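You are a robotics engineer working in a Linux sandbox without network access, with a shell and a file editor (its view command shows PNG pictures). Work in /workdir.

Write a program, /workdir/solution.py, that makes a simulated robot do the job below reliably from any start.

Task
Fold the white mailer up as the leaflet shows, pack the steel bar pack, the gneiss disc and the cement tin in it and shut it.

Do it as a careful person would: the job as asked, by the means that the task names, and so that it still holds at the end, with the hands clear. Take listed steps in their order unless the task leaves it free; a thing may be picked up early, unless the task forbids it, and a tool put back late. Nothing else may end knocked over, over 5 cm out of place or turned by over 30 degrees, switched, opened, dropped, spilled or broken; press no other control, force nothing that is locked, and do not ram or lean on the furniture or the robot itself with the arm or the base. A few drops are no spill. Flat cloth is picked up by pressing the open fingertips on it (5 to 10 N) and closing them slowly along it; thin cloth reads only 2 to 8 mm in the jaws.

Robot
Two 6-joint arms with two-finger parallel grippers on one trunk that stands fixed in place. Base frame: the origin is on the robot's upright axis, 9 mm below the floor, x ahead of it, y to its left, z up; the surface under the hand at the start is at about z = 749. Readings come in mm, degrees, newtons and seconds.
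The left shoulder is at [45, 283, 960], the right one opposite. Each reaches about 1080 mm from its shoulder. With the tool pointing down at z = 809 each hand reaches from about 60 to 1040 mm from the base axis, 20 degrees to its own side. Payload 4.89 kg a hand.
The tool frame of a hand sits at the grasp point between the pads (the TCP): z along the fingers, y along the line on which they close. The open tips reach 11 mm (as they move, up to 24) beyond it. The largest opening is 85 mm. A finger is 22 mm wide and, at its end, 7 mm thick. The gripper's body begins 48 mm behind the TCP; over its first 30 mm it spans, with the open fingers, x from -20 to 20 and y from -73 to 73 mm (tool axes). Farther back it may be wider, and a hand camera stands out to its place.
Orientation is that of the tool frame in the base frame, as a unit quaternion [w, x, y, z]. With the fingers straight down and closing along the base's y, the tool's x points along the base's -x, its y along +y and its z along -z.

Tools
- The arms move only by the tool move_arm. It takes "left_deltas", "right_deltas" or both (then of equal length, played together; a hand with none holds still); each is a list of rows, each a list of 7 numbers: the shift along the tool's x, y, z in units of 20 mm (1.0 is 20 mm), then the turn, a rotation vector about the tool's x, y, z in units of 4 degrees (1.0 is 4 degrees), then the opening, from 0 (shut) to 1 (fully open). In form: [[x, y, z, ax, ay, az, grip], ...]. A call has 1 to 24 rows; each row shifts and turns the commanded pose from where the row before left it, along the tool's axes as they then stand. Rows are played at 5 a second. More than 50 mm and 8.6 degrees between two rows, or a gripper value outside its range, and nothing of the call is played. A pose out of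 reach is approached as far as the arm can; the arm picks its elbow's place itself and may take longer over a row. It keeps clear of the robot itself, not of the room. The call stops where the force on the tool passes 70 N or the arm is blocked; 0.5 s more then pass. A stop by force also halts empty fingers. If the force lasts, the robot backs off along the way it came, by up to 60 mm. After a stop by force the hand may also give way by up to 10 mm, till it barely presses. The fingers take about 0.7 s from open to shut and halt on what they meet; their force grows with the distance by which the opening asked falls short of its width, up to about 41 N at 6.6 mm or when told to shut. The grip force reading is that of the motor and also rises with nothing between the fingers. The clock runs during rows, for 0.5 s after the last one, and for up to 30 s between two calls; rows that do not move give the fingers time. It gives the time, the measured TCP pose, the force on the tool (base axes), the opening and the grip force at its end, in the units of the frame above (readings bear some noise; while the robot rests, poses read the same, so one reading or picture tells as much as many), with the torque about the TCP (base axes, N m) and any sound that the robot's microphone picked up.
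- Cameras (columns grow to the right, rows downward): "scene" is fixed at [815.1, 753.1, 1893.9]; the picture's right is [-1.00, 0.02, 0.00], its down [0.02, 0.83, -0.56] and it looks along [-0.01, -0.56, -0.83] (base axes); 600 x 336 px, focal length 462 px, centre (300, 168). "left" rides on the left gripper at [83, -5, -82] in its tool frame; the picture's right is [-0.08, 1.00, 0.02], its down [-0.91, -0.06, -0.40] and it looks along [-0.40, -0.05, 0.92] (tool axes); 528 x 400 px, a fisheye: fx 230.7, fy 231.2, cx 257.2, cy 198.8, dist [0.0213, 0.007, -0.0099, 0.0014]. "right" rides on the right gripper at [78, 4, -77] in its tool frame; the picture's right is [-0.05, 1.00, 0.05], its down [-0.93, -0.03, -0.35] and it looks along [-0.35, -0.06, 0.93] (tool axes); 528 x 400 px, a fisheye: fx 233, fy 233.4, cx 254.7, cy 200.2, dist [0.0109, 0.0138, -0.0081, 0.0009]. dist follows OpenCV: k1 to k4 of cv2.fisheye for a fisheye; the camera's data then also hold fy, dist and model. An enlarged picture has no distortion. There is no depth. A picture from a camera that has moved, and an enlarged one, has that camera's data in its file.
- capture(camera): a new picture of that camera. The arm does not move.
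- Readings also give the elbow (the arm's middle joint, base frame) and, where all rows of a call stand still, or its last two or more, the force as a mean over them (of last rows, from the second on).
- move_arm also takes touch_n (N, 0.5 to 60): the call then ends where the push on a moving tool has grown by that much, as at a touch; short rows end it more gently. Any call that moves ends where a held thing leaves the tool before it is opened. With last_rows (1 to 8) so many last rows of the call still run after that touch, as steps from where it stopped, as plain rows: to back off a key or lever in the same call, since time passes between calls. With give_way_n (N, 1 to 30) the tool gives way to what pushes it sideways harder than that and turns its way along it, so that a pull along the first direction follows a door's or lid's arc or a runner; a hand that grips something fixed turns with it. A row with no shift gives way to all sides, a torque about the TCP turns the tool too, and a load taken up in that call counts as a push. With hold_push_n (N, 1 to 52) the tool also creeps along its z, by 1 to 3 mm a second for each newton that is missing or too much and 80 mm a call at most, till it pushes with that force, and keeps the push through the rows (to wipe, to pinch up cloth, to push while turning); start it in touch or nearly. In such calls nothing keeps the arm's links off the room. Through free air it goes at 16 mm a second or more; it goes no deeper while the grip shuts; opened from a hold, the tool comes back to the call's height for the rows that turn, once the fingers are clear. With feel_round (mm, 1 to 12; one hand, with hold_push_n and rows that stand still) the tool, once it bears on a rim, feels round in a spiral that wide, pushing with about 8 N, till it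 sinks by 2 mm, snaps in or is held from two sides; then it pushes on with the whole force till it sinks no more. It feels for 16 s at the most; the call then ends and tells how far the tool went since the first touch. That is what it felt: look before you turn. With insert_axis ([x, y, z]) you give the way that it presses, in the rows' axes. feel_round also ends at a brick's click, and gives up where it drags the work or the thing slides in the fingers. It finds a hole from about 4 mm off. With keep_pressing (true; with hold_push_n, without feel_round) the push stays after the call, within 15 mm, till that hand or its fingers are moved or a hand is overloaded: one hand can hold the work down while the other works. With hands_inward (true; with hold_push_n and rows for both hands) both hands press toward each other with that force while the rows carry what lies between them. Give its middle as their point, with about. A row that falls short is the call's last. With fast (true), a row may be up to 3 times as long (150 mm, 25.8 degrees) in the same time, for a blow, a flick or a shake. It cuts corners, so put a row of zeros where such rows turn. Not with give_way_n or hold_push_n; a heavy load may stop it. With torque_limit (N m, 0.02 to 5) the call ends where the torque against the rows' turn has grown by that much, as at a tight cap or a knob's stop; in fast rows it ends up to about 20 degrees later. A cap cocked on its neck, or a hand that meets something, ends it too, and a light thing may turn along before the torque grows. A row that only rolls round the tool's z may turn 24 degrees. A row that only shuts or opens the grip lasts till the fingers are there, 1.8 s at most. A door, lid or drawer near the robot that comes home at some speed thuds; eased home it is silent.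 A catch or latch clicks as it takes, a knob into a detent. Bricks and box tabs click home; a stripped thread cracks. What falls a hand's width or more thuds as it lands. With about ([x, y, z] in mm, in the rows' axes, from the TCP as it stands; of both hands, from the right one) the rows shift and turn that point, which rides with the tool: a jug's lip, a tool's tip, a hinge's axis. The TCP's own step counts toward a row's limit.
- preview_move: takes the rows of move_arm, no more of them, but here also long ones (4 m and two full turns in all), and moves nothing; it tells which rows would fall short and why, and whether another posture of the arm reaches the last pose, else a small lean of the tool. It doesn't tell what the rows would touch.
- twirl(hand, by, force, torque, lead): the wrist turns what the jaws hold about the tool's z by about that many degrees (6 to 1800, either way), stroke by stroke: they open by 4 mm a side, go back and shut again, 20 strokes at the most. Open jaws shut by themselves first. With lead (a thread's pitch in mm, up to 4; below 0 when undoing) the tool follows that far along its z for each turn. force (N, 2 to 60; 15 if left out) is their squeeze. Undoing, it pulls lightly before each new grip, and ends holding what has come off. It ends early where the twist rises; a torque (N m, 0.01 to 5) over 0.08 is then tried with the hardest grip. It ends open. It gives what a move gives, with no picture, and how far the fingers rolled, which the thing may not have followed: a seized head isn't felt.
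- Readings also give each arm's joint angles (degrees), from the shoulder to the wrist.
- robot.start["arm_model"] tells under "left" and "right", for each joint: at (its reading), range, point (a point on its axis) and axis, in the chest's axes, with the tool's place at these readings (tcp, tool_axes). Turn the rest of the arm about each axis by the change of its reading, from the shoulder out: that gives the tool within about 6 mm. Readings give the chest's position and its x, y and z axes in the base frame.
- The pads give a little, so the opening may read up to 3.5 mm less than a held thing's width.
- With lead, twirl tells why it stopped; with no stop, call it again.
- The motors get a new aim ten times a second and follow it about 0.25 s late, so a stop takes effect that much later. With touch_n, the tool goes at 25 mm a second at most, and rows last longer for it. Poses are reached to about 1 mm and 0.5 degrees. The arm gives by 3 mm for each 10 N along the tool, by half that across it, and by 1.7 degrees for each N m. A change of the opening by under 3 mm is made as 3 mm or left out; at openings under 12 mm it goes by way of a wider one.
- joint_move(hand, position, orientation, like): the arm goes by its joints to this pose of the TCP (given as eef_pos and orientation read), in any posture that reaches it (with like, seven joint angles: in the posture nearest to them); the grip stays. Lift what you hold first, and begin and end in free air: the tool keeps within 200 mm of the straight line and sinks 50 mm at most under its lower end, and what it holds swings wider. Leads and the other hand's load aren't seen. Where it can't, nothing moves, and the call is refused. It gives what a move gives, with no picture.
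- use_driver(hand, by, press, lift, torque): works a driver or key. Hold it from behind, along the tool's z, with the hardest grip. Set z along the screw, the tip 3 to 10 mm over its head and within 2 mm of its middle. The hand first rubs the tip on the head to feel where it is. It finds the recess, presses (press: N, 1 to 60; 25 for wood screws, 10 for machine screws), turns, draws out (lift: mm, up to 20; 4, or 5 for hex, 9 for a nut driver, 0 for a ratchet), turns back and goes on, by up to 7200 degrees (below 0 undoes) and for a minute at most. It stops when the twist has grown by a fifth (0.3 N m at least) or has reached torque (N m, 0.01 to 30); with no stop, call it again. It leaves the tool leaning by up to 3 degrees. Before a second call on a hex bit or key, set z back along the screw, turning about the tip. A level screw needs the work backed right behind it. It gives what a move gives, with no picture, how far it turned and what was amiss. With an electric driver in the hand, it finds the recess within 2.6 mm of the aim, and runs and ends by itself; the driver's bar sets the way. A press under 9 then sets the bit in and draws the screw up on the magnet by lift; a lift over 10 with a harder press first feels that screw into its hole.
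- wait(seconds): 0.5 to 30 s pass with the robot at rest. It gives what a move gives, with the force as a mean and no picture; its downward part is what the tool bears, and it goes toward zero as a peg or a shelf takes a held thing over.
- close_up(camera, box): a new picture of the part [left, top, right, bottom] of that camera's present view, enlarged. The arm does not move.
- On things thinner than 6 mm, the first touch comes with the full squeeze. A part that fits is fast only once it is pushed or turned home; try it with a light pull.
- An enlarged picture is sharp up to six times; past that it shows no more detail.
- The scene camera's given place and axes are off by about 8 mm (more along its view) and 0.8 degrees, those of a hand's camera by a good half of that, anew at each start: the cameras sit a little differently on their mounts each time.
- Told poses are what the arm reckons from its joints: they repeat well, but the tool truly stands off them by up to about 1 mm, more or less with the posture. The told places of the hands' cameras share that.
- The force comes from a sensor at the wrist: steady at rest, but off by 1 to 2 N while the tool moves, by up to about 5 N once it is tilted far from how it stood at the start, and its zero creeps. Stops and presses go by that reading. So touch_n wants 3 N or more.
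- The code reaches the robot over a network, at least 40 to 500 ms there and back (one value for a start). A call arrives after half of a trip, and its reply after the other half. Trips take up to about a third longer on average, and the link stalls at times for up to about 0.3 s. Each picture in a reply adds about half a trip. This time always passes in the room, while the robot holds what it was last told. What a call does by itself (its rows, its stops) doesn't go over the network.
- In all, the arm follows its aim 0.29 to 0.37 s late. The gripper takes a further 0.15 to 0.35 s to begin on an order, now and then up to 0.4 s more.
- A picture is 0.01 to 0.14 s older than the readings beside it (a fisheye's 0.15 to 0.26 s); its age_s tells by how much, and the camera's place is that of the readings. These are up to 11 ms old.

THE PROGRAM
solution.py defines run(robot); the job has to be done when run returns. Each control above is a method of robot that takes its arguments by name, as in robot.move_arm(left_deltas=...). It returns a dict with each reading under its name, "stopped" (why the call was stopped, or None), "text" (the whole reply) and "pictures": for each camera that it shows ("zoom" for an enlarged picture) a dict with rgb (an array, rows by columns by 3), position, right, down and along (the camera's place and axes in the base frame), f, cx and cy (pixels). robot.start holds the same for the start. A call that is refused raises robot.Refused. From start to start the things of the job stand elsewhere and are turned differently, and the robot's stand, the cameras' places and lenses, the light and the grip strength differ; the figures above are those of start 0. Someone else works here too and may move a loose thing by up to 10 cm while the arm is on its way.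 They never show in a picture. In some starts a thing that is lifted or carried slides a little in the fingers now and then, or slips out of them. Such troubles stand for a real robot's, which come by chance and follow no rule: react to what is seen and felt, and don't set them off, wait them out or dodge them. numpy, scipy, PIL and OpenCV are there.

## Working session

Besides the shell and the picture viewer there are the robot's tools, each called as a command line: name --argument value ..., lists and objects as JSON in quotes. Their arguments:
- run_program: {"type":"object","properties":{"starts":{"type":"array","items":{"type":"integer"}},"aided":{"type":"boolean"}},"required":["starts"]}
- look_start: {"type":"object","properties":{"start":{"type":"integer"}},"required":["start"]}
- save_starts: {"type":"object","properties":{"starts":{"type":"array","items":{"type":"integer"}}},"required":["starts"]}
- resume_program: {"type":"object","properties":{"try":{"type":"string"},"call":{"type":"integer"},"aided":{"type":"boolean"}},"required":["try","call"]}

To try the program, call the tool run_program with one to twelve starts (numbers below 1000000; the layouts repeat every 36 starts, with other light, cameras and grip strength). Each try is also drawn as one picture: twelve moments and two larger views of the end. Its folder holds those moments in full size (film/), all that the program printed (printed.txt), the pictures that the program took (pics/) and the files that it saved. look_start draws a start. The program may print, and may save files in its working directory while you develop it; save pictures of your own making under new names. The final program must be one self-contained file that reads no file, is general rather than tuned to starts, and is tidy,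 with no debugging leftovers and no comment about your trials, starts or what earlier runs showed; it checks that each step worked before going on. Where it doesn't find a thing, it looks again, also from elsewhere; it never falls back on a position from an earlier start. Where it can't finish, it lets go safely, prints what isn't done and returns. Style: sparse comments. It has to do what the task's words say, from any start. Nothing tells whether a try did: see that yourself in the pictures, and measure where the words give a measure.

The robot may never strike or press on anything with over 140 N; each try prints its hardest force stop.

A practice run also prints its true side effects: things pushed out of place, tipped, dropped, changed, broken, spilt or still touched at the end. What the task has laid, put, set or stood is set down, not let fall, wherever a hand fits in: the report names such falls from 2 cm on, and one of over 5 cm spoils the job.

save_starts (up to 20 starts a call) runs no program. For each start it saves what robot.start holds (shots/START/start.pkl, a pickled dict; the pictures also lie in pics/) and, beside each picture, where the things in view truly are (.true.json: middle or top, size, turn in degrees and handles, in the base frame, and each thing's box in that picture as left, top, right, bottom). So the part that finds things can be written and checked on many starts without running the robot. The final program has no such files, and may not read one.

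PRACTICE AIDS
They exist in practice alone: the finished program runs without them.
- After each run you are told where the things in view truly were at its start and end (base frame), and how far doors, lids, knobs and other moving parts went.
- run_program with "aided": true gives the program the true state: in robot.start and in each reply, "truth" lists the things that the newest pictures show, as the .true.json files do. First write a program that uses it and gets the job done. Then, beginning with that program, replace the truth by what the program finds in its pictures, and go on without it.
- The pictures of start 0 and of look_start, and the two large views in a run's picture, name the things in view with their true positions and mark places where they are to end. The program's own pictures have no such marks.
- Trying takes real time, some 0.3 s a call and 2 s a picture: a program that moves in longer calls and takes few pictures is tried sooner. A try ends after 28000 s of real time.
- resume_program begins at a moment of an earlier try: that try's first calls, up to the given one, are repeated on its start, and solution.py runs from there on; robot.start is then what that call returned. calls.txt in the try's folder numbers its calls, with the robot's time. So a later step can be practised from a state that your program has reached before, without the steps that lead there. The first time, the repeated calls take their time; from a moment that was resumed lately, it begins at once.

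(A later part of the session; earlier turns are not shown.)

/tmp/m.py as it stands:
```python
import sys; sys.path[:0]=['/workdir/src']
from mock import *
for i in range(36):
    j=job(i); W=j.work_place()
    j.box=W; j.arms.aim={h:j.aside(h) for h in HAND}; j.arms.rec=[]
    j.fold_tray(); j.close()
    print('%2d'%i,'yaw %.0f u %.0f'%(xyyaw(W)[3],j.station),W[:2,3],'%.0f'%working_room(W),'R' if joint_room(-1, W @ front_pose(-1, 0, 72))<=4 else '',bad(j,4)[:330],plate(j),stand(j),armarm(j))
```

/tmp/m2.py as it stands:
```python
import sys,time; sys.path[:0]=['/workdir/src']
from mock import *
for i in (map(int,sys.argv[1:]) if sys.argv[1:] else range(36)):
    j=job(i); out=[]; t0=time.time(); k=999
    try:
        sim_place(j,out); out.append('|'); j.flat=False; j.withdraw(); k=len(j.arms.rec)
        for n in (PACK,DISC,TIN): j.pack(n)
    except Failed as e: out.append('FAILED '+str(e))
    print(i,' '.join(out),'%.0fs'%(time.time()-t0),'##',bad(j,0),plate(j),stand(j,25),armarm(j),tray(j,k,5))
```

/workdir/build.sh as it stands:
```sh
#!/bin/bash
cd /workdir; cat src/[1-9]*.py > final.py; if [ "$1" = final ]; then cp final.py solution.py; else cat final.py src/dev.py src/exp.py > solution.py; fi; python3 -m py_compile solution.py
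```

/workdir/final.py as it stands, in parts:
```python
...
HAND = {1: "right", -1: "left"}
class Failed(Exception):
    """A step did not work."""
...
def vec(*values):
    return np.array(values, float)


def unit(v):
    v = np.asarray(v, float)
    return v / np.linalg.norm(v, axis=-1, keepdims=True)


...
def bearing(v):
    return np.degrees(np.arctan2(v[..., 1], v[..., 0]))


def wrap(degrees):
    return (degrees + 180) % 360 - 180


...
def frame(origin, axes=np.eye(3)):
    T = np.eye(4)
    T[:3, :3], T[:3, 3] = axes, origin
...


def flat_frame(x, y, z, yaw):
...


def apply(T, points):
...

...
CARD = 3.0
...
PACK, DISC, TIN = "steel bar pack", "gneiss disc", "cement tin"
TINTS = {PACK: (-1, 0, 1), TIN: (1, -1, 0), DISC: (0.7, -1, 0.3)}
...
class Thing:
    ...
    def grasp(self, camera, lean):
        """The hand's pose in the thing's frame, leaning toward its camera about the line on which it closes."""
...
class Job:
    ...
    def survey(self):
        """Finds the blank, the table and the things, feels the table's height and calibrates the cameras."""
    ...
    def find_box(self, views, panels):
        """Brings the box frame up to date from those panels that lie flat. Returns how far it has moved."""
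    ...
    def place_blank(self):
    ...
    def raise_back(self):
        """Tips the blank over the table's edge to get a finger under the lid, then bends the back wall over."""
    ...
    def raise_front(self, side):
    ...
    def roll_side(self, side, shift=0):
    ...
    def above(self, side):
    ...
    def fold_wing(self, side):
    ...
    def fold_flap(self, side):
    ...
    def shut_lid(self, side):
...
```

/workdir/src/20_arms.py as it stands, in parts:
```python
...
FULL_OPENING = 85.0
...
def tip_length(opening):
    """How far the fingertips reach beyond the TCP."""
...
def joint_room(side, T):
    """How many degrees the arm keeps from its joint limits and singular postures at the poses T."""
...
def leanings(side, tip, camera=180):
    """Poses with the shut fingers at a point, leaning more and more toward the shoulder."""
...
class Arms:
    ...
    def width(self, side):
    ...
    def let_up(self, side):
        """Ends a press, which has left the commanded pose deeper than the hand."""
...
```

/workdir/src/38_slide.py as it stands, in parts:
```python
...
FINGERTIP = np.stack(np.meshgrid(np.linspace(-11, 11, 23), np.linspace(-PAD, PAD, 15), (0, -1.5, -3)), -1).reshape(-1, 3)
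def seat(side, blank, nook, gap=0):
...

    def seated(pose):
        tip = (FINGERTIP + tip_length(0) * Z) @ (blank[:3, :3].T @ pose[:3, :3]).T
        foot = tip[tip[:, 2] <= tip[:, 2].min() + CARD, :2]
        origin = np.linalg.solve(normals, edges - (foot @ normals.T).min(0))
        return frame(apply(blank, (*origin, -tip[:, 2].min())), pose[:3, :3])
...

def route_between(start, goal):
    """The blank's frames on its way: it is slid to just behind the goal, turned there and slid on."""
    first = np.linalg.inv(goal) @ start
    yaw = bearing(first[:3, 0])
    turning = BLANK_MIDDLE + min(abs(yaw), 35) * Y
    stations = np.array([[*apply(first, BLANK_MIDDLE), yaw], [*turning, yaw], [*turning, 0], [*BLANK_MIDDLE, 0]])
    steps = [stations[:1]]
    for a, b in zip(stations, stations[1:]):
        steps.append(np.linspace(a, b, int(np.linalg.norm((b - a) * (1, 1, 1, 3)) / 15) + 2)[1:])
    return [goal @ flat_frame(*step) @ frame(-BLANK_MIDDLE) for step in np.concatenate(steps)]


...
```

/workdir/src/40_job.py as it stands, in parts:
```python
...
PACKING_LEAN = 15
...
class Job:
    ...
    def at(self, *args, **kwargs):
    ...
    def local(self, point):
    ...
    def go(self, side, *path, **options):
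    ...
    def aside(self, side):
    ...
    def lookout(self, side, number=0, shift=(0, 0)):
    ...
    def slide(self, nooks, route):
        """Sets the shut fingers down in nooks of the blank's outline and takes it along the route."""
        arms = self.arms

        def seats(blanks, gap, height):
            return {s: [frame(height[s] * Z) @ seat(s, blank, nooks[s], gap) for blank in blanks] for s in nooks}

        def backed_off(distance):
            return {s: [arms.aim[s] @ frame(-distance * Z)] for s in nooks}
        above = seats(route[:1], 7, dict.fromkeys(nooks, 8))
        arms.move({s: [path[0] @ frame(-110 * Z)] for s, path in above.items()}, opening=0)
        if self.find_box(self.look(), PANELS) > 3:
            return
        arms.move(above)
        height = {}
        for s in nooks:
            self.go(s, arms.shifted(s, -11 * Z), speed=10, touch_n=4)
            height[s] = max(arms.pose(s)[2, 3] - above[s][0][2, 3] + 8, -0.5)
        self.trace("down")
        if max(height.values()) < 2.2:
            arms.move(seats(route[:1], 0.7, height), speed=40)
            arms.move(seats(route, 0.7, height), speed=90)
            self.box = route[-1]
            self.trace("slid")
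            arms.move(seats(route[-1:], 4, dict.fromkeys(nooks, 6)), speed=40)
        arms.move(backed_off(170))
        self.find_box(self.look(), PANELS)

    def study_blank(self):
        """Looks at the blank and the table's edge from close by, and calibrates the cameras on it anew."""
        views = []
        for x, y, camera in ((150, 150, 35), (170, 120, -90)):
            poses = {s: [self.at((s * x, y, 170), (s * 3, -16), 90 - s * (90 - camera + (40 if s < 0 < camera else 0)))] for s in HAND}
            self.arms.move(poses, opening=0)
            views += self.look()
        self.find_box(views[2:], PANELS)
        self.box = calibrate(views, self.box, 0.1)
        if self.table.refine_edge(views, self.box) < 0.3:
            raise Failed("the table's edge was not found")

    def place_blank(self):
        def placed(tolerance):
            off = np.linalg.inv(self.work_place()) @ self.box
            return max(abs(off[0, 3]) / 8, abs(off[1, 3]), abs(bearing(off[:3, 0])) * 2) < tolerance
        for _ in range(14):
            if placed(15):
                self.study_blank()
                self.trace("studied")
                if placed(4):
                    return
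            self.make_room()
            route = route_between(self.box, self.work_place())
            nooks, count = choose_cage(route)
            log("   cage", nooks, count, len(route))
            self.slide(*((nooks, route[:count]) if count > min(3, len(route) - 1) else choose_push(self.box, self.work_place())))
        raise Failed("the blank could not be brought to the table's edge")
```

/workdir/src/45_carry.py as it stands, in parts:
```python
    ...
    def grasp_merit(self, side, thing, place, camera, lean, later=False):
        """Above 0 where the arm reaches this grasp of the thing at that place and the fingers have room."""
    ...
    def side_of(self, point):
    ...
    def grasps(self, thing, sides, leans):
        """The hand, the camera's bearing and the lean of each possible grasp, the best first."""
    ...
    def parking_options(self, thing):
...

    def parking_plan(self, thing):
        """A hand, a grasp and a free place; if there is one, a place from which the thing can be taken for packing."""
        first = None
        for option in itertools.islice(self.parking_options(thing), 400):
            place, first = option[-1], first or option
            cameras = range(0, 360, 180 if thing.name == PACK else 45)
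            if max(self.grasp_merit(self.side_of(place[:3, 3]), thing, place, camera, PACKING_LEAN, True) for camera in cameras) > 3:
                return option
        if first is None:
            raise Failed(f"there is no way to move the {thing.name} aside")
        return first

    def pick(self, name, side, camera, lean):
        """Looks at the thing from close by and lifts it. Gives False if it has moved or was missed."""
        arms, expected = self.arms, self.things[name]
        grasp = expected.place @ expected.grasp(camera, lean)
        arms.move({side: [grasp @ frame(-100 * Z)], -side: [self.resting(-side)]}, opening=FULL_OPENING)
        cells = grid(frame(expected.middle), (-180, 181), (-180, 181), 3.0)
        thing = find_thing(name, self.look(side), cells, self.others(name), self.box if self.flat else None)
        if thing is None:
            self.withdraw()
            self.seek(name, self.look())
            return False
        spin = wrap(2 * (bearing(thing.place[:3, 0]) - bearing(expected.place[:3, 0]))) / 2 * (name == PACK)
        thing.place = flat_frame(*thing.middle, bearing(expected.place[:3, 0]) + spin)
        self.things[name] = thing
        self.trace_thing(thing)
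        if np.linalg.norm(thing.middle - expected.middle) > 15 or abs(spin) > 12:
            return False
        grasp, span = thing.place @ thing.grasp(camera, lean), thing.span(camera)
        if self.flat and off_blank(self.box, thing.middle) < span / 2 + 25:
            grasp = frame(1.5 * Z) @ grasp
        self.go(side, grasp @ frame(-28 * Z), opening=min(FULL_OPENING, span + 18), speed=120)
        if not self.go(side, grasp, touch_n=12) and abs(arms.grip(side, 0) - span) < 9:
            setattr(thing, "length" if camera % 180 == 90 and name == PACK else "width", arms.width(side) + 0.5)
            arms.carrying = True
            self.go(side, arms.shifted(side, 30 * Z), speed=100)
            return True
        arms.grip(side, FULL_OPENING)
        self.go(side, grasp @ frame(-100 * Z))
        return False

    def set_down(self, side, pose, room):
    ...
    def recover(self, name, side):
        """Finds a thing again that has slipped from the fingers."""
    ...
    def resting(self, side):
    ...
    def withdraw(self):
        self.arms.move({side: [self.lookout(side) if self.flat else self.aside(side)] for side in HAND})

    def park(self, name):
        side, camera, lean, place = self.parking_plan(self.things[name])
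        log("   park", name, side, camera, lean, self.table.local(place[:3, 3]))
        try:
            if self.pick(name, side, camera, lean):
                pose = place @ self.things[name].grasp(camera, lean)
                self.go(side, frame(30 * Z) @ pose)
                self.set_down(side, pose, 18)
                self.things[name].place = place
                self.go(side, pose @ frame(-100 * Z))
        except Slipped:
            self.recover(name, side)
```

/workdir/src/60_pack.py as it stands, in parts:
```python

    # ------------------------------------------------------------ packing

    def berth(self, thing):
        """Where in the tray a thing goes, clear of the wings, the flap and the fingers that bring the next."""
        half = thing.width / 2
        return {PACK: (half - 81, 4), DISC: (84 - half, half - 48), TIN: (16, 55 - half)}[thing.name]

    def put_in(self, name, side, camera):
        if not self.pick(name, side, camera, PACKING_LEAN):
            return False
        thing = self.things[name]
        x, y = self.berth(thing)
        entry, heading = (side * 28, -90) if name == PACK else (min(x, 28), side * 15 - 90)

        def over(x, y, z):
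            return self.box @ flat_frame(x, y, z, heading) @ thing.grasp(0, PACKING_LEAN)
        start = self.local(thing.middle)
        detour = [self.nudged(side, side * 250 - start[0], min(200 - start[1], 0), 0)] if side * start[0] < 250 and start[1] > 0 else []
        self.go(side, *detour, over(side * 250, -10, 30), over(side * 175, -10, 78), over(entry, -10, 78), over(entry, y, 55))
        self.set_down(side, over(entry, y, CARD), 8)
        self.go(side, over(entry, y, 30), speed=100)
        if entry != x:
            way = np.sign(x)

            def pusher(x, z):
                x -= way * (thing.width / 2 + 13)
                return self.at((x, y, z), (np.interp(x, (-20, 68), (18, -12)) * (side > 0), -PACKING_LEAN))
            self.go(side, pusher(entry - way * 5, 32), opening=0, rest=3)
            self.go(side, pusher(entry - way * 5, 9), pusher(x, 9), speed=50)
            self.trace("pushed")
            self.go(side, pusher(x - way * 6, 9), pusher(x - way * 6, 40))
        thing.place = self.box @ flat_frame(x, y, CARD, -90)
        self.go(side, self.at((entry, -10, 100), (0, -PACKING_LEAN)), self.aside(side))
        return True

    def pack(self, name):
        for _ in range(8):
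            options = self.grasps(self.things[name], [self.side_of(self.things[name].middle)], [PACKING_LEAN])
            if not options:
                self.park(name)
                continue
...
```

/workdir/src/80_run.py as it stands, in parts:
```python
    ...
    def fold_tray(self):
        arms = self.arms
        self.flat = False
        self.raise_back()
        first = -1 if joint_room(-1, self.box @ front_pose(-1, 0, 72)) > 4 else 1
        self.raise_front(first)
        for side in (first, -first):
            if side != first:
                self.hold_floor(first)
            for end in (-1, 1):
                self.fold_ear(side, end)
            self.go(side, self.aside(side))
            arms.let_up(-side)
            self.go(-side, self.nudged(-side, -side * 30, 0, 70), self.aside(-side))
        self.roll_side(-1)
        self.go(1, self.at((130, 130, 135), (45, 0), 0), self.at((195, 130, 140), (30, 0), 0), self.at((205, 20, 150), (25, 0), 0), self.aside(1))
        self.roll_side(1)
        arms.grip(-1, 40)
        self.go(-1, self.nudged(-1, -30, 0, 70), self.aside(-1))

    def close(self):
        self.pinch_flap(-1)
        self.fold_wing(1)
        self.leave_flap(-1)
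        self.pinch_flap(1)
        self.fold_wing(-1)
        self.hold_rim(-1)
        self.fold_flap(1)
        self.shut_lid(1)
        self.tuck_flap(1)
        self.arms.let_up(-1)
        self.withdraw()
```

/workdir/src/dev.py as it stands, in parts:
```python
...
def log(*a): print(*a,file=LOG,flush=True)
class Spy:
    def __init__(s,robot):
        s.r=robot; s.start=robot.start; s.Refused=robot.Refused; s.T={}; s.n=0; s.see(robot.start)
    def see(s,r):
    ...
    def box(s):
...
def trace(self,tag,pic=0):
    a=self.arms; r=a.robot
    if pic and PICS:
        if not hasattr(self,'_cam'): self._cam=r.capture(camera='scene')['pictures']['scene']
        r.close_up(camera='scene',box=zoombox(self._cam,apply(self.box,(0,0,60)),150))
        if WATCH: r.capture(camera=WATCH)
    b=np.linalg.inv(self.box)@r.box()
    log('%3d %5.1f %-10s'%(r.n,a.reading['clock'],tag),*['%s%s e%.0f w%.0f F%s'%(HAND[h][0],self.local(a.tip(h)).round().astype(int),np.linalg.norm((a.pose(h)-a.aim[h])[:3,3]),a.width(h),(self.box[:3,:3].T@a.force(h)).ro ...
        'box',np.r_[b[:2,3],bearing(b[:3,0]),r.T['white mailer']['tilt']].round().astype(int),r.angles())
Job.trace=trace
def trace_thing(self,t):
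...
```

```bash
cd /workdir && python3 - <<'E'
p='/workdir/src/38_slide.py'; s=open(p).read()
a=s.index("    def seated"); b=s.index("def route_between")
s=s[:a].rstrip('\n')+'''
    out = blank[:3, :2] @ np.linalg.solve(normals, (1, 1))
    for pose in leanings(side, apply(blank, (*np.linalg.solve(normals, edges + 12), 0))):
        tip = (FINGERTIP + tip_length(0) * Z) @ (blank[:3, :3].T @ pose[:3, :3]).T
        foot = tip[tip[:, 2] <= tip[:, 2].min() + CARD, :2]
        pose[:3, 3] = apply(blank, (*np.linalg.solve(normals, edges - (foot @ normals.T).min(0)), -tip[:, 2].min()))
        if joint_room(side, np.array([pose, frame(7 * out) @ pose @ frame(-130 * Z)])).min() > 3:
            return frame(gap * out) @ pose
    return None


'''+s[b:]
open(p,'w').write(s)
p='/workdir/src/60_pack.py'
open(p,'w').write('''
    # ------------------------------------------------------------ packing

    def berth(self, thing):
        """Where in the tray a thing goes, clear of the wings, the flap and the fingers that bring the next."""
        half = thing.width / 2
        if thing.name == PACK:
            return vec(half - 81, 4)
        if thing.name == DISC:
            return vec(83 - half, half - 52)
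        (x, y), apart = self.local(self.things[DISC].middle)[:2], self.things[DISC].width / 2 + half + 3
        return vec(min(x - np.sqrt(max(apart ** 2 - (26 - y) ** 2, 0)), 28), 26)

    def shove(self, side, thing, goal):
        """Pushes a thing along the tray's floor with the shut fingers."""
        start = self.local(thing.middle)[:2]
        way = unit(goal - start)

        def pusher(middle, gap, z):
            x, y = middle - way * (thing.width / 2 + 13 + gap)
            lean = (np.interp(x, (-20, 70), (18, -16)) * (side > 0), -PACKING_LEAN)
            return self.at((x, y, z), lean, wrap(2 * bearing(way)) / 2 - 90)
        self.go(side, pusher(start, 4, 32), opening=0, rest=3)
        self.go(side, pusher(start, 4, 9), pusher(goal, 0, 9), speed=50)
        self.trace("pushed")
        self.go(side, pusher(goal, 6, 9), pusher(goal, 6, 40))
        thing.place = self.box @ flat_frame(*goal, CARD, -90)

    def put_in(self, name, side, camera):
        if not self.pick(name, side, camera, PACKING_LEAN):
            return False
        thing = self.things[name]
        berth = self.berth(thing)
        x, y = {PACK: (side * 27, 4), DISC: (27, -14), TIN: berth}[name]

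        def over(x, y, z):
            return self.box @ flat_frame(x, y, z, -90) @ thing.grasp(0, PACKING_LEAN)
        self.go(side, *self.way_to(side, over(side * 250, -10, 30)), over(side * 175, -10, 78), over(x, -10, 78), over(x, y, 55))
        self.set_down(side, over(x, y, CARD), 8)
        thing.place = self.box @ flat_frame(x, y, CARD, -90)
        self.go(side, over(x, y, 30), speed=100)
        if name != TIN:
            self.shove(side, thing, berth)
        self.go(side, self.at((side * 30, -10, 100), (0, -PACKING_LEAN)), self.aside(side))
        self.trace_thing(thing)
        return True

    def pack(self, name):
        for _ in range(8):
            options = self.grasps(self.things[name], [self.side_of(self.things[name].middle)], [PACKING_LEAN])
            if not options:
                self.park(name)
                continue
            side, camera, _ = options[0]
            try:
                if self.put_in(name, side, camera):
                    return
            except Slipped:
                self.recover(name, side)
        raise Failed(f"the {name} could not be packed")
''')
p='/workdir/src/45_carry.py'; s=open(p).read()
s=s.replace("{side: [grasp @ frame(-100 * Z)], -side: [self.resting(-side)]}","{side: self.way_to(side, grasp @ frame(-100 * Z)), -side: self.way_to(-side, self.resting(-side))}")
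s=s.replace("    def pick(",'''    def way_to(self, side, goal):
        """A path that keeps the hand and its camera clear of the upright lid."""
        ends = (self.arms.aim[side], goal)
        x, y, _ = self.local([pose[:3, 3] for pose in ends]).T
        if self.flat or y.max() < 0 or (y.min() > 170 and abs(x[1] - x[0]) < 60):
            return [goal]
        shifts = np.c_[side * np.maximum(265 - side * x, 0), np.minimum(200 - y, 0)] @ self.box[:3, :2].T
        return [frame(shift) @ pose for shift, pose in zip(shifts, ends)] + [goal]

    def pick(''')
s=s.replace("self.go(side, frame(30 * Z) @ pose)","self.go(side, *self.way_to(side, frame(30 * Z) @ pose))")
s=s.replace("{side: [self.lookout(side) if self.flat else self.aside(side)] for side in HAND}","{side: self.way_to(side, self.lookout(side) if self.flat else self.aside(side)) for side in HAND}")
a=s.index("    def parking_plan"); b=s.index("        if first is None")
s=s[:a]+'''    def ready_for_packing(self, thing, place):
        cameras = range(0, 360, 180 if thing.name == PACK else 45)
        return max(self.grasp_merit(self.side_of(place[:3, 3]), thing, place, camera, PACKING_LEAN, True) for camera in cameras) > 3

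    def parking_plan(self, thing):
        """A hand, a grasp and a free place; if there is one, a place from which the thing can be taken for packing."""
        first = None
        for option in itertools.islice(self.parking_options(thing), 400):
            if self.ready_for_packing(thing, option[-1]):
                return option
            first = first or option
'''+s[b:]
open(p,'w').write(s)
p='/workdir/src/40_job.py'; s=open(p).read()
s=s.replace('''            if placed(15):
                self.study_blank()''','''            if placed(15):
                for name in TINTS:
                    if not self.ready_for_packing(self.things[name], self.things[name].place):
                        self.park(name)
                self.study_blank()''')
s=s.replace("backed_off(170)","backed_off(130)")
s=s.replace("((150, 150, 35), (170, 120, -90))","((150, 130, 35), (170, 110, -90))")
open(p,'w').write(s)
E
./build.sh; sed -i 's/tray(j,k,5)/tray(j,k,2.5)/' /tmp/m2.py; python3 /tmp/m2.py | sed 's/\[[^]]*\]//g'
```

```text
0 Lpack/-28 Rdisc/0 Rtin/0 <wi,wi 9> | Lpack/15 Rdisc/15 Rtin/15 0s ##     
1 Rtin/0 Ldisc/15 <wi,wi 8> | Rpack/15 Ldisc/15 Rtin/15 0s ##     
2 Rpack/0 Ltin/0 <fl,fr 36> <wi,wi 15> | Rpack/15 Ldisc/15 Ltin/15 0s ##     
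3 Rdisc/0 Ltin/0 <wi,wi 5> | Rpack/15 Rdisc/15 Ltin/15 0s ##     
4 Rpack/0 <wi,wi 11> | Rpack/15 Rdisc/15 Ltin/15 0s ##     
5 Rpack/0 Rdisc/0 <wi,fr 18> | Rpack/15 Rdisc/15 Ltin/15 0s ##     
6 <wi,wi 10> Lpack/-28 | Lpack/15 Rdisc/15 Rtin/15 0s ##     
7 Ldisc/0 Ltin/0 <fr,wi 32> | Lpack/15 Rdisc/15 Ltin/15 0s ##     
8 Rtin/0 <wi,wi 11> | Rpack/15 Ldisc/15 Rtin/15 0s ##     
9 Rpack/0 Rtin/0 <wi,wi 16> | Rpack/15 Ldisc/15 Rtin/15 0s ##     
10 Rtin/0 Rdisc/0 <wi,wi 9> | Lpack/15 Rdisc/15 Rtin/15 0s ##     
11 Rdisc/0 Rpack/0 <wi,fr 23> | Rpack/15 Rdisc/15 Ltin/15 0s ##     
12 Rpack/0 Rdisc/0 <wi,wi 11> Ltin/-40 | Rpack/15 Rdisc/15 Ltin/15 0s ##     
13 Rpack/0 Rtin/0 <wi,wi 5> | Rpack/15 Ldisc/15 Rtin/15 0s ##     
14 Rtin/0 Rdisc/0 <wi,wi 24> | Lpack/15 Rdisc/15 Rtin/15 0s ##     
15 Rpack/0 Ldisc/0 <wi,wi 28> | Rpack/15 Ldisc/15 Ltin/15 0s ##     
16 Rtin/0 <wi,wi 7> | Lpack/15 Rdisc/15 Rtin/15 0s ##     
17 Rpack/0 Rdisc/0 <wi,wi 11> Ltin/-40 | Rpack/15 Rdisc/15 Ltin/15 0s ##     
18 Rtin/0 <wi,wi 12> | Lpack/15 Rdisc/15 Rtin/15 0s ##     
19 Rtin/0 Rdisc/0 <wi,wi 15> | Lpack/15 Rdisc/15 Rtin/15 0s ##     
20 Rdisc/0 <wi,fr 15> Lpack/24 | Lpack/15 Rdisc/15 Rtin/15 0s ##     
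21 Rdisc/0 Rpack/0 <wi,wi 21> | Rpack/15 Rdisc/15 Ltin/15 0s ##     
22 Rtin/0 <wi,wi 9> Lpack/24 | Lpack/15 Rdisc/15 Rtin/15 0s ##     
23 Rpack/0 Rtin/0 <wi,wi 11> | Rpack/15 Ldisc/15 Rtin/15 0s ##     
24 Rpack/0 <wi,wi 8> | Rpack/15 Ldisc/15 Rtin/15 0s ##     
25 Rtin/0 Rdisc/0 <wi,wi 15> | Lpack/15 Rdisc/15 Rtin/15 0s ##     
26 Rpack/0 <wi,wi 10> | Rpack/15 Rdisc/15 Ltin/15 0s ##     
27 Lpack/0 Ldisc/0 <fr,wi 46> | Lpack/15 Ldisc/15 Ltin/15 0s ##     
28 Rtin/0 Lpack/0 <wi,wi 25> | Lpack/15 Ldisc/15 Rtin/15 0s ##     
29 Lpack/0 Ltin/0 <wi,wi 27> | Lpack/15 Ldisc/15 Ltin/15 0s ##     
30 Rtin/0 Ldisc/0 <fr,fl 44> <wi,wi 20> | Lpack/15 Ldisc/15 Rtin/15 0s ##     
31 Rtin/0 Rpack/0 <wi,wi 21> | Rpack/15 Ldisc/15 Rtin/15 0s ##     
32 Rpack/0 Rdisc/0 <wi,wi 10> | Rpack/15 Rdisc/15 Ltin/15 0s ##     
33 Rdisc/0 Rtin/0 <wi,wi 9> | Lpack/15 Rdisc/15 Rtin/15 0s ##     
34 Rdisc/0 Rpack/0 <wi,wi 6> Ltin/24 | Rpack/15 Rdisc/15 Ltin/15 0s ##     
35 Ltin/0 Rdisc/0 <fr,wi 38> | Lpack/15 Rdisc/15 Ltin/15 0s ##     
```

```bash
cd /workdir
cp /tmp/m.py src/mock_fold.py; cp /tmp/m2.py src/mock_plan.py
cat >> src/dev.py <<'E'
import pickle, sys
LOOKS=open('looks.pkl','wb')
_look=Job.look
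def look(self,*sides,tag=None):
    V=_look(self,*sides); r=self.arms.robot; a=self.arms
    if AIDED: self._cam=r.capture(camera='scene')['pictures']['scene']
    tag=tag or sys._getframe(1).f_code.co_name
    pickle.dump(dict(tag=tag,n=r.n,box=self.box,T=dict(r.T),live=r.live,views=[({**v.lens,'rgb':cv2.imencode('.png',v.lens['rgb'])[1]},v.side,v.mount.copy(),a.pose(v.side),a.width(v.side)) for v in V]),LOOKS); LOOKS.flush()
    return V
Job.look=look
def save_state(self,tag):
    log('== state',tag,'call',self.arms.robot.n)
    pickle.dump(dict(box=self.box,mounts=self.mounts,table=self.table.__dict__,station=self.station,things={n:t.__dict__ for n,t in self.things.items()},flat=self.flat,opening=self.arms.opening,aim=self.arms.aim,angles=getattr(self,'angles',{})),open(f'state_{tag}.pkl','wb'))
Job.save_state=save_state
E
python3 - <<'E'
p='/workdir/src/dev.py'; s=open(p).read()
s=s.replace("    b=np.linalg.inv(self.box)@r.box()\n","    b=np.linalg.inv(self.box)@r.box() if AIDED else np.eye(4)\n").replace("r.T['white mailer']['tilt']","r.T['white mailer']['tilt'] if AIDED else 0")
s=s.replace("s.n=0; s.see(robot.start)","s.n=0; s.see(robot.start); globals()['AIDED']=bool(s.T)")
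open(p,'w').write(s)
p='/workdir/src/80_run.py'; s=open(p).read()
s=s.replace("        self.raise_back()\n","        self.raise_back()\n        self.look(tag='back')\n")
s=s.replace("        self.raise_front(first)\n","        self.raise_front(first)\n        self.look(tag='front')\n")
s=s.replace("            arms.let_up(-side)\n","            self.look(tag='ears held')\n            arms.let_up(-side)\n")
s=s.replace("        self.roll_side(-1)\n","            self.find_box(self.look(tag='ears'), [(name, s) for name in ('outer', 'top', 'inner') for s in HAND])\n        self.save_state('ears')\n        self.roll_side(-1)\n")
s=s.replace("        self.roll_side(1)\n","        self.find_box(self.look(tag='left'), [(name, 1) for name in ('outer', 'top', 'inner')])\n        self.save_state('left')\n        self.roll_side(1)\n")
s=s.replace("self.aside(-1))\n\n","self.aside(-1))\n        self.look(tag='tray')\n        self.trace('tray', 1)\n\n")
s=s.replace("        self.fold_wing(1)\n","        self.fold_wing(1)\n        self.go(1, self.above(1))\n        self.look(tag='wing r')\n")
s=s.replace("        self.fold_wing(-1)\n","        self.fold_wing(-1)\n        self.go(-1, self.above(-1))\n        self.look(tag='wing l')\n")
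s=s.replace("        self.fold_flap(1)\n","        self.fold_flap(1)\n        self.look(tag='flap')\n")
s=s.replace("        self.shut_lid(1)\n","        self.shut_lid(1)\n        self.look(tag='sprung')\n")
s+="        self.look(tag='shut')\n        self.trace('end', 1)\n"
open(p,'w').write(s)
p='/workdir/src/60_pack.py'; s=open(p).read()
s=s.replace("(0, -PACKING_LEAN)), self.aside(side))\n","(0, -PACKING_LEAN)))\n        self.go(side, self.at((side * 30, 0, 130), (0, -5)), opening=FULL_OPENING, rest=3)\n        self.look(side, tag='packed')\n        self.go(side, self.aside(side))\n")
open(p,'w').write(s)
E
cat > src/exp.py <<'E'
def run(robot):
    r=Spy(robot); j=Job(r)
    try:
        j.survey(); j.trace('survey'); log('z err %.1f'%(j.box[2,3]-r.box()[2,3]),'station',j.station,j.table.length,j.mounts)
        for t in j.things.values(): j.trace_thing(t)
        j.place_blank(); j.save_state('placed')
        j.fold_tray(); j.save_state('tray')
        z=j.box[2,3]; j.box=r.box(); j.box[2,3]=z
        for n in (PACK,DISC,TIN): j.pack(n)
        j.look(tag='all packed'); j.box=r.box(); j.box[2,3]=z; j.save_state('packed')
        j.close()
    except Exception: log(traceback.format_exc()); j.trace('error',1)
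E
./build.sh
```

```text
(no output)
```

run_program --starts '[1,29,14,7]' --aided true

```text
start 1: the program ran to its end; ended at 338 s after 176 calls; force stops 0; side effects: sp box left side is still touched; sp box left inner is still touched; picture: runs/031_start1/film.png
truly, at the start (base frame, mm): white mailer middle [706.0, 129.0, 745.0], turned -124.0 degrees; steel bar pack middle [457.0, -246.0, 752.0], turned -174.0 degrees; white mailer inside top [710.0, 127.0, 746.0], turned -124.0 degrees; gneiss disc middle [957.0, 282.0, 753.0], turned 22.0 degrees; cement tin middle [787.0, -160.0, 753.0], turned 102.0 degrees; white mailer front wall middle [630.0, 182.0, 745.0], turned to 0.0 degrees (shut 90.0, open 0.0); white mailer left front ear middle [703.0, 286.0, 745.0], turned to -0.0 degrees (shut 90.0, open 0.0); white mailer right front ear middle [559.0, 76.0, 745.0], turned to -0.0 degrees (shut 90.0, open 0.0); white mailer right inner wall middle [591.0, -39.0, 745.0], turned to 0.0 degrees (shut 90.0, open 0.0); white mailer left outer wall middle [783.0, 241.0, 745.0], turned to 0.0 degrees (shut 90.0, open 0.0); white mailer right wall top middle [610.0, -11.0, 745.0], turned to 0.0 degrees (shut 90.0, open 0.0); white mailer right outer wall middle [630.0, 18.0, 745.0], turned to 0.0 degrees (shut 90.0, open 0.0); white mailer left wall top middle [802.0, 270.0, 745.0], turned to 0.0 degrees (shut 90.0, open 0.0); white mailer right back ear middle [710.0, -28.0, 745.0], turned to 0.0 degrees (shut 90.0, open 0.0); white mailer left inner wall middle [822.0, 298.0, 745.0], turned to 0.0 degrees (shut 90.0, open 0.0); white mailer right lid wing middle [794.0, -71.0, 745.0], turned to 0.0 degrees (shut 90.0, open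 0.0)
truly, at the end (base frame, mm): white mailer middle [720.0, 279.0, 912.0], turned -136.0 degrees; steel bar pack middle [457.0, -246.0, 752.0], turned -174.0 degrees; white mailer inside top [723.0, 276.0, 913.0], turned -136.0 degrees; gneiss disc middle [934.0, 392.0, 753.0], turned 21.0 degrees; white mailer left wall top middle [810.0, 350.0, 943.0], turned to 59.7 degrees (shut 90.0, open 0.0); white mailer left inner wall middle [798.0, 346.0, 916.0], turned to 119.8 degrees (shut 90.0, open 0.0); white mailer left outer wall middle [801.0, 349.0, 911.0], turned to 90.4 degrees (shut 90.0, open 0.0); white mailer left front ear middle [776.0, 374.0, 918.0], turned to 90.0 degrees (shut 90.0, open 0.0); white mailer left lid wing middle [879.0, 322.0, 984.0], turned to -1.1 degrees (shut 90.0, open 0.0); white mailer front wall middle [689.0, 329.0, 952.0], turned to 86.0 degrees (shut 90.0, open 0.0); white mailer back wall middle [770.0, 236.0, 932.0], turned to 91.0 degrees (shut 90.0, open 0.0); white mailer lid middle [799.0, 246.0, 1019.0], turned to 1.0 degrees (shut 90.0, open 0.0); white mailer right inner wall middle [581.0, 144.0, 976.0], turned to 1.1 degrees (shut 90.0, open 0.0); white mailer right wall top middle [604.0, 167.0, 965.0], turned to 1.0 degrees (shut 90.0, open 0.0); white mailer tuck flap middle [826.0, 257.0, 1101.0], turned to 1.0 degrees (shut 90.0, open 0.0); white mailer right front ear middle [640.0, 243.0, 979.0], turned to 92.2 degrees (shut 90.0, open 0.0)
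truly, parts that move: white mailer front wall turns from 90 (shut) to 0 (open) degrees: 0 at the start, -4.3 to 145.7 on the way, 86 at the end; white mailer left front ear turns from 90 (shut) to 0 (open) degrees: -0 at the start, -25.7 to 161.6 on the way, 90 at the end; white mailer right front ear turns from 90 (shut) to 0 (open) degrees: -0 at the start, -25.7 to 159.1 on the way, 92.2 at the end; white mailer right inner wall turns from 90 (shut) to 0 (open) degrees: 0 at the start, 0 to 1.1 on the way, 1.1 at the end; white mailer left outer wall turns from 90 (shut) to 0 (open) degrees: 0 at the start, 0 to 90.5 on the way, 90.4 at the end; white mailer right wall top turns from 90 (shut) to 0 (open) degrees: 0 at the start, 0 to 1 on the way, 1 at the end; white mailer right outer wall turns from 90 (shut) to 0 (open) degrees: 0 at the start, 0 to 3.5 on the way, 0.1 at the end; white mailer left wall top turns from 90 (shut) to 0 (open) degrees: 0 at the start, 0 to 73.1 on the way, 59.7 at the end

start 29: the program ran to its end; ended at 129 s after 94 calls; force stops 0; side effects: sp box flap is still touched; pressed on the robot itself with the arm or base; picture: runs/031_start29/film.png
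truly, at the start (base frame, mm): white mailer middle [484.0, 442.0, 742.0], turned -88.0 degrees; steel bar pack middle [631.0, 138.0, 749.0], turned -9.0 degrees; white mailer inside top [488.0, 442.0, 744.0], turned -88.0 degrees; gneiss disc middle [763.0, 745.0, 750.0], turned -28.0 degrees; cement tin middle [628.0, 262.0, 750.0], turned -35.0 degrees; white mailer left inner wall middle [476.0, 646.0, 742.0], turned to 0.0 degrees (shut 90.0, open 0.0); white mailer left wall top middle [478.0, 612.0, 742.0], turned to 0.0 degrees (shut 90.0, open 0.0); white mailer left front ear middle [388.0, 566.0, 742.0], turned to -0.0 degrees (shut 90.0, open 0.0); white mailer left outer wall middle [479.0, 577.0, 742.0], turned to 0.0 degrees (shut 90.0, open 0.0); white mailer left back ear middle [571.0, 573.0, 742.0], turned to 0.0 degrees (shut 90.0, open 0.0); white mailer front wall middle [392.0, 439.0, 742.0], turned to 0.0 degrees (shut 90.0, open 0.0); white mailer back wall middle [577.0, 446.0, 742.0], turned to -0.0 degrees (shut 90.0, open 0.0); white mailer left lid wing middle [665.0, 565.0, 742.0], turned to 0.0 degrees (shut 90.0, open 0.0); white mailer right inner wall middle [492.0, 238.0, 742.0], turned to 0.0 degrees (shut 90.0, open 0.0); white mailer right wall top middle [491.0, 273.0, 742.0], turned to 0.0 degrees (shut 90.0, open 0.0); white mailer right outer wall middle [490.0, 307.0, 742.0], turned to 0.0 degrees (shut 90.0, open 0.0)
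truly, at the end (base frame, mm): white mailer middle [406.0, 141.0, 749.0], turned -95.0 degrees; steel bar pack middle [811.0, 109.0, 749.0], turned -17.0 degrees; white mailer inside top [410.0, 141.0, 751.0], turned -95.0 degrees; gneiss disc middle [763.0, 745.0, 750.0], turned -28.0 degrees; cement tin middle [806.0, 575.0, 750.0], turned -35.0 degrees; white mailer front wall middle [314.0, 150.0, 741.0], turned to -0.9 degrees (shut 90.0, open 0.0); white mailer right lid wing middle [579.0, 9.0, 768.0], turned to 0.0 degrees (shut 90.0, open 0.0); white mailer tuck flap middle [676.0, 116.0, 777.0], turned to 0.1 degrees (shut 90.0, open 0.0); white mailer back wall middle [499.0, 132.0, 757.0], turned to 0.5 degrees (shut 90.0, open 0.0); white mailer right outer wall middle [394.0, 7.0, 750.0], turned to -0.0 degrees (shut 90.0, open 0.0); white mailer lid middle [589.0, 124.0, 767.0], turned to 1.0 degrees (shut 90.0, open 0.0); white mailer right front ear middle [303.0, 23.0, 742.0], turned to 0.0 degrees (shut 90.0, open 0.0); white mailer left outer wall middle [419.0, 276.0, 748.0], turned to -0.0 degrees (shut 90.0, open 0.0); white mailer left front ear middle [328.0, 277.0, 740.0], turned to 0.0 degrees (shut 90.0, open 0.0); white mailer right wall top middle [390.0, -28.0, 750.0], turned to 0.0 degrees (shut 90.0, open 0.0); white mailer right back ear middle [485.0, 6.0, 758.0], turned to -0.0 degrees (shut 90.0, open 0.0)
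truly, parts that move: white mailer left inner wall turns from 90 (shut) to 0 (open) degrees: 0 at the start, 0 to 0 on the way, 0 at the end; white mailer left wall top turns from 90 (shut) to 0 (open) degrees: 0 at the start, 0 to 0 on the way, 0 at the end; white mailer left front ear turns from 90 (shut) to 0 (open) degrees: -0 at the start, -0 to -0 on the way, 0 at the end; white mailer left outer wall turns from 90 (shut) to 0 (open) degrees: 0 at the start, 0 to 0 on the way, -0 at the end; white mailer left back ear turns from 90 (shut) to 0 (open) degrees: 0 at the start, 0 to 0 on the way, 0 at the end; white mailer front wall turns from 90 (shut) to 0 (open) degrees: 0 at the start, -4.2 to 0 on the way, -0.9 at the end; white mailer back wall turns from 90 (shut) to 0 (open) degrees: -0 at the start, -0.8 to 0.5 on the way, 0.5 at the end; white mailer left lid wing turns from 90 (shut) to 0 (open) degrees: 0 at the start, 0 to 0 on the way, 0 at the end

start 14: the program ran to its end; ended at 400 s after 296 calls; force stops 0; side effects: sp box front is still touched; picture: runs/031_start14/film.png
truly, at the start (base frame, mm): white mailer middle [715.0, -80.0, 740.0], turned -94.0 degrees; steel bar pack middle [912.0, 167.0, 748.0], turned -74.0 degrees; white mailer inside top [719.0, -80.0, 742.0], turned -94.0 degrees; gneiss disc middle [496.0, -153.0, 747.0], turned 33.0 degrees; cement tin middle [526.0, -284.0, 747.0], turned -110.0 degrees; white mailer left front ear middle [631.0, 53.0, 740.0], turned to -0.0 degrees (shut 90.0, open 0.0); white mailer left inner wall middle [727.0, 124.0, 740.0], turned to 0.0 degrees (shut 90.0, open 0.0); white mailer left wall top middle [725.0, 90.0, 740.0], turned to 0.0 degrees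 (shut 90.0, open 0.0); white mailer left outer wall middle [723.0, 55.0, 740.0], turned to 0.0 degrees (shut 90.0, open 0.0); white mailer right front ear middle [615.0, -201.0, 740.0], turned to -0.0 degrees (shut 90.0, open 0.0); white mailer right inner wall middle [702.0, -284.0, 740.0], turned to 0.0 degrees (shut 90.0, open 0.0); white mailer right wall top middle [704.0, -249.0, 740.0], turned to 0.0 degrees (shut 90.0, open 0.0); white mailer front wall middle [622.0, -74.0, 740.0], turned to 0.0 degrees (shut 90.0, open 0.0); white mailer left back ear middle [814.0, 42.0, 740.0], turned to 0.0 degrees (shut 90.0, open 0.0); white mailer right outer wall middle [706.0, -215.0, 740.0], turned to 0.0 degrees (shut 90.0, open 0.0); white mailer back wall middle [808.0, -86.0, 740.0], turned to -0.0 degrees (shut 90.0, open 0.0)
truly, at the end (base frame, mm): white mailer middle [605.0, -89.0, 759.0], turned -150.0 degrees; steel bar pack middle [912.0, 167.0, 748.0], turned -74.0 degrees; white mailer inside top [607.0, -92.0, 761.0], turned -150.0 degrees; gneiss disc middle [302.0, -275.0, 747.0], turned 33.0 degrees; cement tin middle [373.0, -372.0, 747.0], turned -109.0 degrees; white mailer front wall middle [576.0, -34.0, 791.0], turned to 89.5 degrees (shut 90.0, open 0.0); white mailer right inner wall middle [429.0, -190.0, 778.0], turned to 0.1 degrees (shut 90.0, open 0.0); white mailer left wall top middle [696.0, -37.0, 814.0], turned to 79.7 degrees (shut 90.0, open 0.0); white mailer left inner wall middle [691.0, -40.0, 784.0], turned to 99.5 degrees (shut 90.0, open 0.0); white mailer left outer wall middle [697.0, -36.0, 782.0], turned to 89.6 degrees (shut 90.0, open 0.0); white mailer right wall top middle [458.0, -173.0, 774.0], turned to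 0.3 degrees (shut 90.0, open 0.0); white mailer left back ear middle [711.0, -69.0, 781.0], turned to 89.5 degrees (shut 90.0, open 0.0); white mailer right outer wall middle [488.0, -156.0, 771.0], turned to 0.5 degrees (shut 90.0, open 0.0); white mailer back wall middle [638.0, -142.0, 790.0], turned to 87.9 degrees (shut 90.0, open 0.0); white mailer lid middle [647.0, -141.0, 881.0], turned to 0.8 degrees (shut 90.0, open 0.0); white mailer left lid wing middle [747.0, -84.0, 872.0], turned to 0.0 degrees (shut 90.0, open 0.0)
truly, parts that move: white mailer left front ear turns from 90 (shut) to 0 (open) degrees: -0 at the start, -24 to 163 on the way, 89.5 at the end; white mailer left inner wall turns from 90 (shut) to 0 (open) degrees: 0 at the start, 0 to 120.7 on the way, 99.5 at the end; white mailer left wall top turns from 90 (shut) to 0 (open) degrees: 0 at the start, 0 to 80.6 on the way, 79.7 at the end; white mailer left outer wall turns from 90 (shut) to 0 (open) degrees: 0 at the start, 0 to 90.5 on the way, 89.6 at the end; white mailer right front ear turns from 90 (shut) to 0 (open) degrees: -0 at the start, -24 to 159.2 on the way, 90.3 at the end; white mailer right inner wall turns from 90 (shut) to 0 (open) degrees: 0 at the start, 0 to 0.2 on the way, 0.1 at the end; white mailer right wall top turns from 90 (shut) to 0 (open) degrees: 0 at the start, 0 to 0.3 on the way, 0.3 at the end; white mailer front wall turns from 90 (shut) to 0 (open) degrees: 0 at the start, -4.3 to 145.1 on the way, 89.5 at the end

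start 7: the program ran to its end; ended at 144 s after 86 calls; force stops 0; side effects: none; picture: runs/031_start7/film.png
truly, at the start (base frame, mm): white mailer middle [571.0, 498.0, 749.0], turned -85.0 degrees; steel bar pack middle [608.0, 792.0, 756.0], turned 55.0 degrees; white mailer inside top [575.0, 498.0, 751.0], turned -85.0 degrees; gneiss disc middle [552.0, 134.0, 756.0], turned -168.0 degrees; cement tin middle [445.0, 215.0, 757.0], turned -179.0 degrees; white mailer left front ear middle [470.0, 617.0, 749.0], turned to -0.0 degrees (shut 90.0, open 0.0); white mailer front wall middle [479.0, 490.0, 749.0], turned to 0.0 degrees (shut 90.0, open 0.0); white mailer left outer wall middle [561.0, 632.0, 749.0], turned to 0.0 degrees (shut 90.0, open 0.0); white mailer left wall top middle [558.0, 667.0, 749.0], turned to 0.0 degrees (shut 90.0, open 0.0); white mailer left inner wall middle [555.0, 701.0, 749.0], turned to 0.0 degrees (shut 90.0, open 0.0); white mailer left back ear middle [653.0, 632.0, 749.0], turned to 0.0 degrees (shut 90.0, open 0.0); white mailer back wall middle [664.0, 505.0, 749.0], turned to -0.0 degrees (shut 90.0, open 0.0); white mailer right front ear middle [490.0, 363.0, 749.0], turned to -0.0 degrees (shut 90.0, open 0.0); white mailer right outer wall middle [582.0, 363.0, 749.0], turned to 0.0 degrees (shut 90.0, open 0.0); white mailer right wall top middle [585.0, 328.0, 749.0], turned to 0.0 degrees (shut 90.0, open 0.0); white mailer left lid wing middle [747.0, 627.0, 749.0], turned to 0.0 degrees (shut 90.0, open 0.0)
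truly, at the end (base frame, mm): white mailer middle [459.0, 177.0, 749.0], turned -99.0 degrees; steel bar pack middle [608.0, 792.0, 756.0], turned 55.0 degrees; white mailer inside top [463.0, 176.0, 751.0], turned -99.0 degrees; gneiss disc middle [846.0, 60.0, 756.0], turned -168.0 degrees; cement tin middle [703.0, 703.0, 757.0], turned -173.0 degrees; white mailer left back ear middle [569.0, 288.0, 749.0], turned to 0.0 degrees (shut 90.0, open 0.0); white mailer right back ear middle [530.0, 37.0, 749.0], turned to 0.0 degrees (shut 90.0, open 0.0); white mailer left lid wing middle [660.0, 262.0, 749.0], turned to 0.1 degrees (shut 90.0, open 0.0); white mailer left wall top middle [485.0, 345.0, 749.0], turned to 0.0 degrees (shut 90.0, open 0.0); white mailer right lid wing middle [625.0, 34.0, 749.0], turned to 0.0 degrees (shut 90.0, open 0.0); white mailer left inner wall middle [491.0, 378.0, 749.0], turned to 0.0 degrees (shut 90.0, open 0.0); white mailer left outer wall middle [480.0, 310.0, 749.0], turned to 0.0 degrees (shut 90.0, open 0.0); white mailer right wall top middle [433.0, 9.0, 749.0], turned to -0.0 degrees (shut 90.0, open 0.0); white mailer right outer wall middle [438.0, 43.0, 749.0], turned to 0.0 degrees (shut 90.0, open 0.0); white mailer right inner wall middle [428.0, -25.0, 749.0], turned to 0.0 degrees (shut 90.0, open 0.0); white mailer back wall middle [551.0, 162.0, 749.0], turned to -0.0 degrees (shut 90.0, open 0.0)
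truly, parts that move: white mailer left front ear turns from 90 (shut) to 0 (open) degrees: -0 at the start, -0 to -0 on the way, -0 at the end; white mailer front wall turns from 90 (shut) to 0 (open) degrees: 0 at the start, 0 to 0 on the way, 0 at the end; white mailer left outer wall turns from 90 (shut) to 0 (open) degrees: 0 at the start, 0 to 0 on the way, 0 at the end; white mailer left wall top turns from 90 (shut) to 0 (open) degrees: 0 at the start, 0 to 0 on the way, 0 at the end; white mailer left inner wall turns from 90 (shut) to 0 (open) degrees: 0 at the start, 0 to 0 on the way, 0 at the end; white mailer left back ear turns from 90 (shut) to 0 (open) degrees: 0 at the start, 0 to 0 on the way, 0 at the end; white mailer back wall turns from 90 (shut) to 0 (open) degrees: -0 at the start, -0 to -0 on the way, -0 at the end; white mailer right front ear turns from 90 (shut) to 0 (open) degrees: -0 at the start, -0 to -0 on the way, 0 at the end
```

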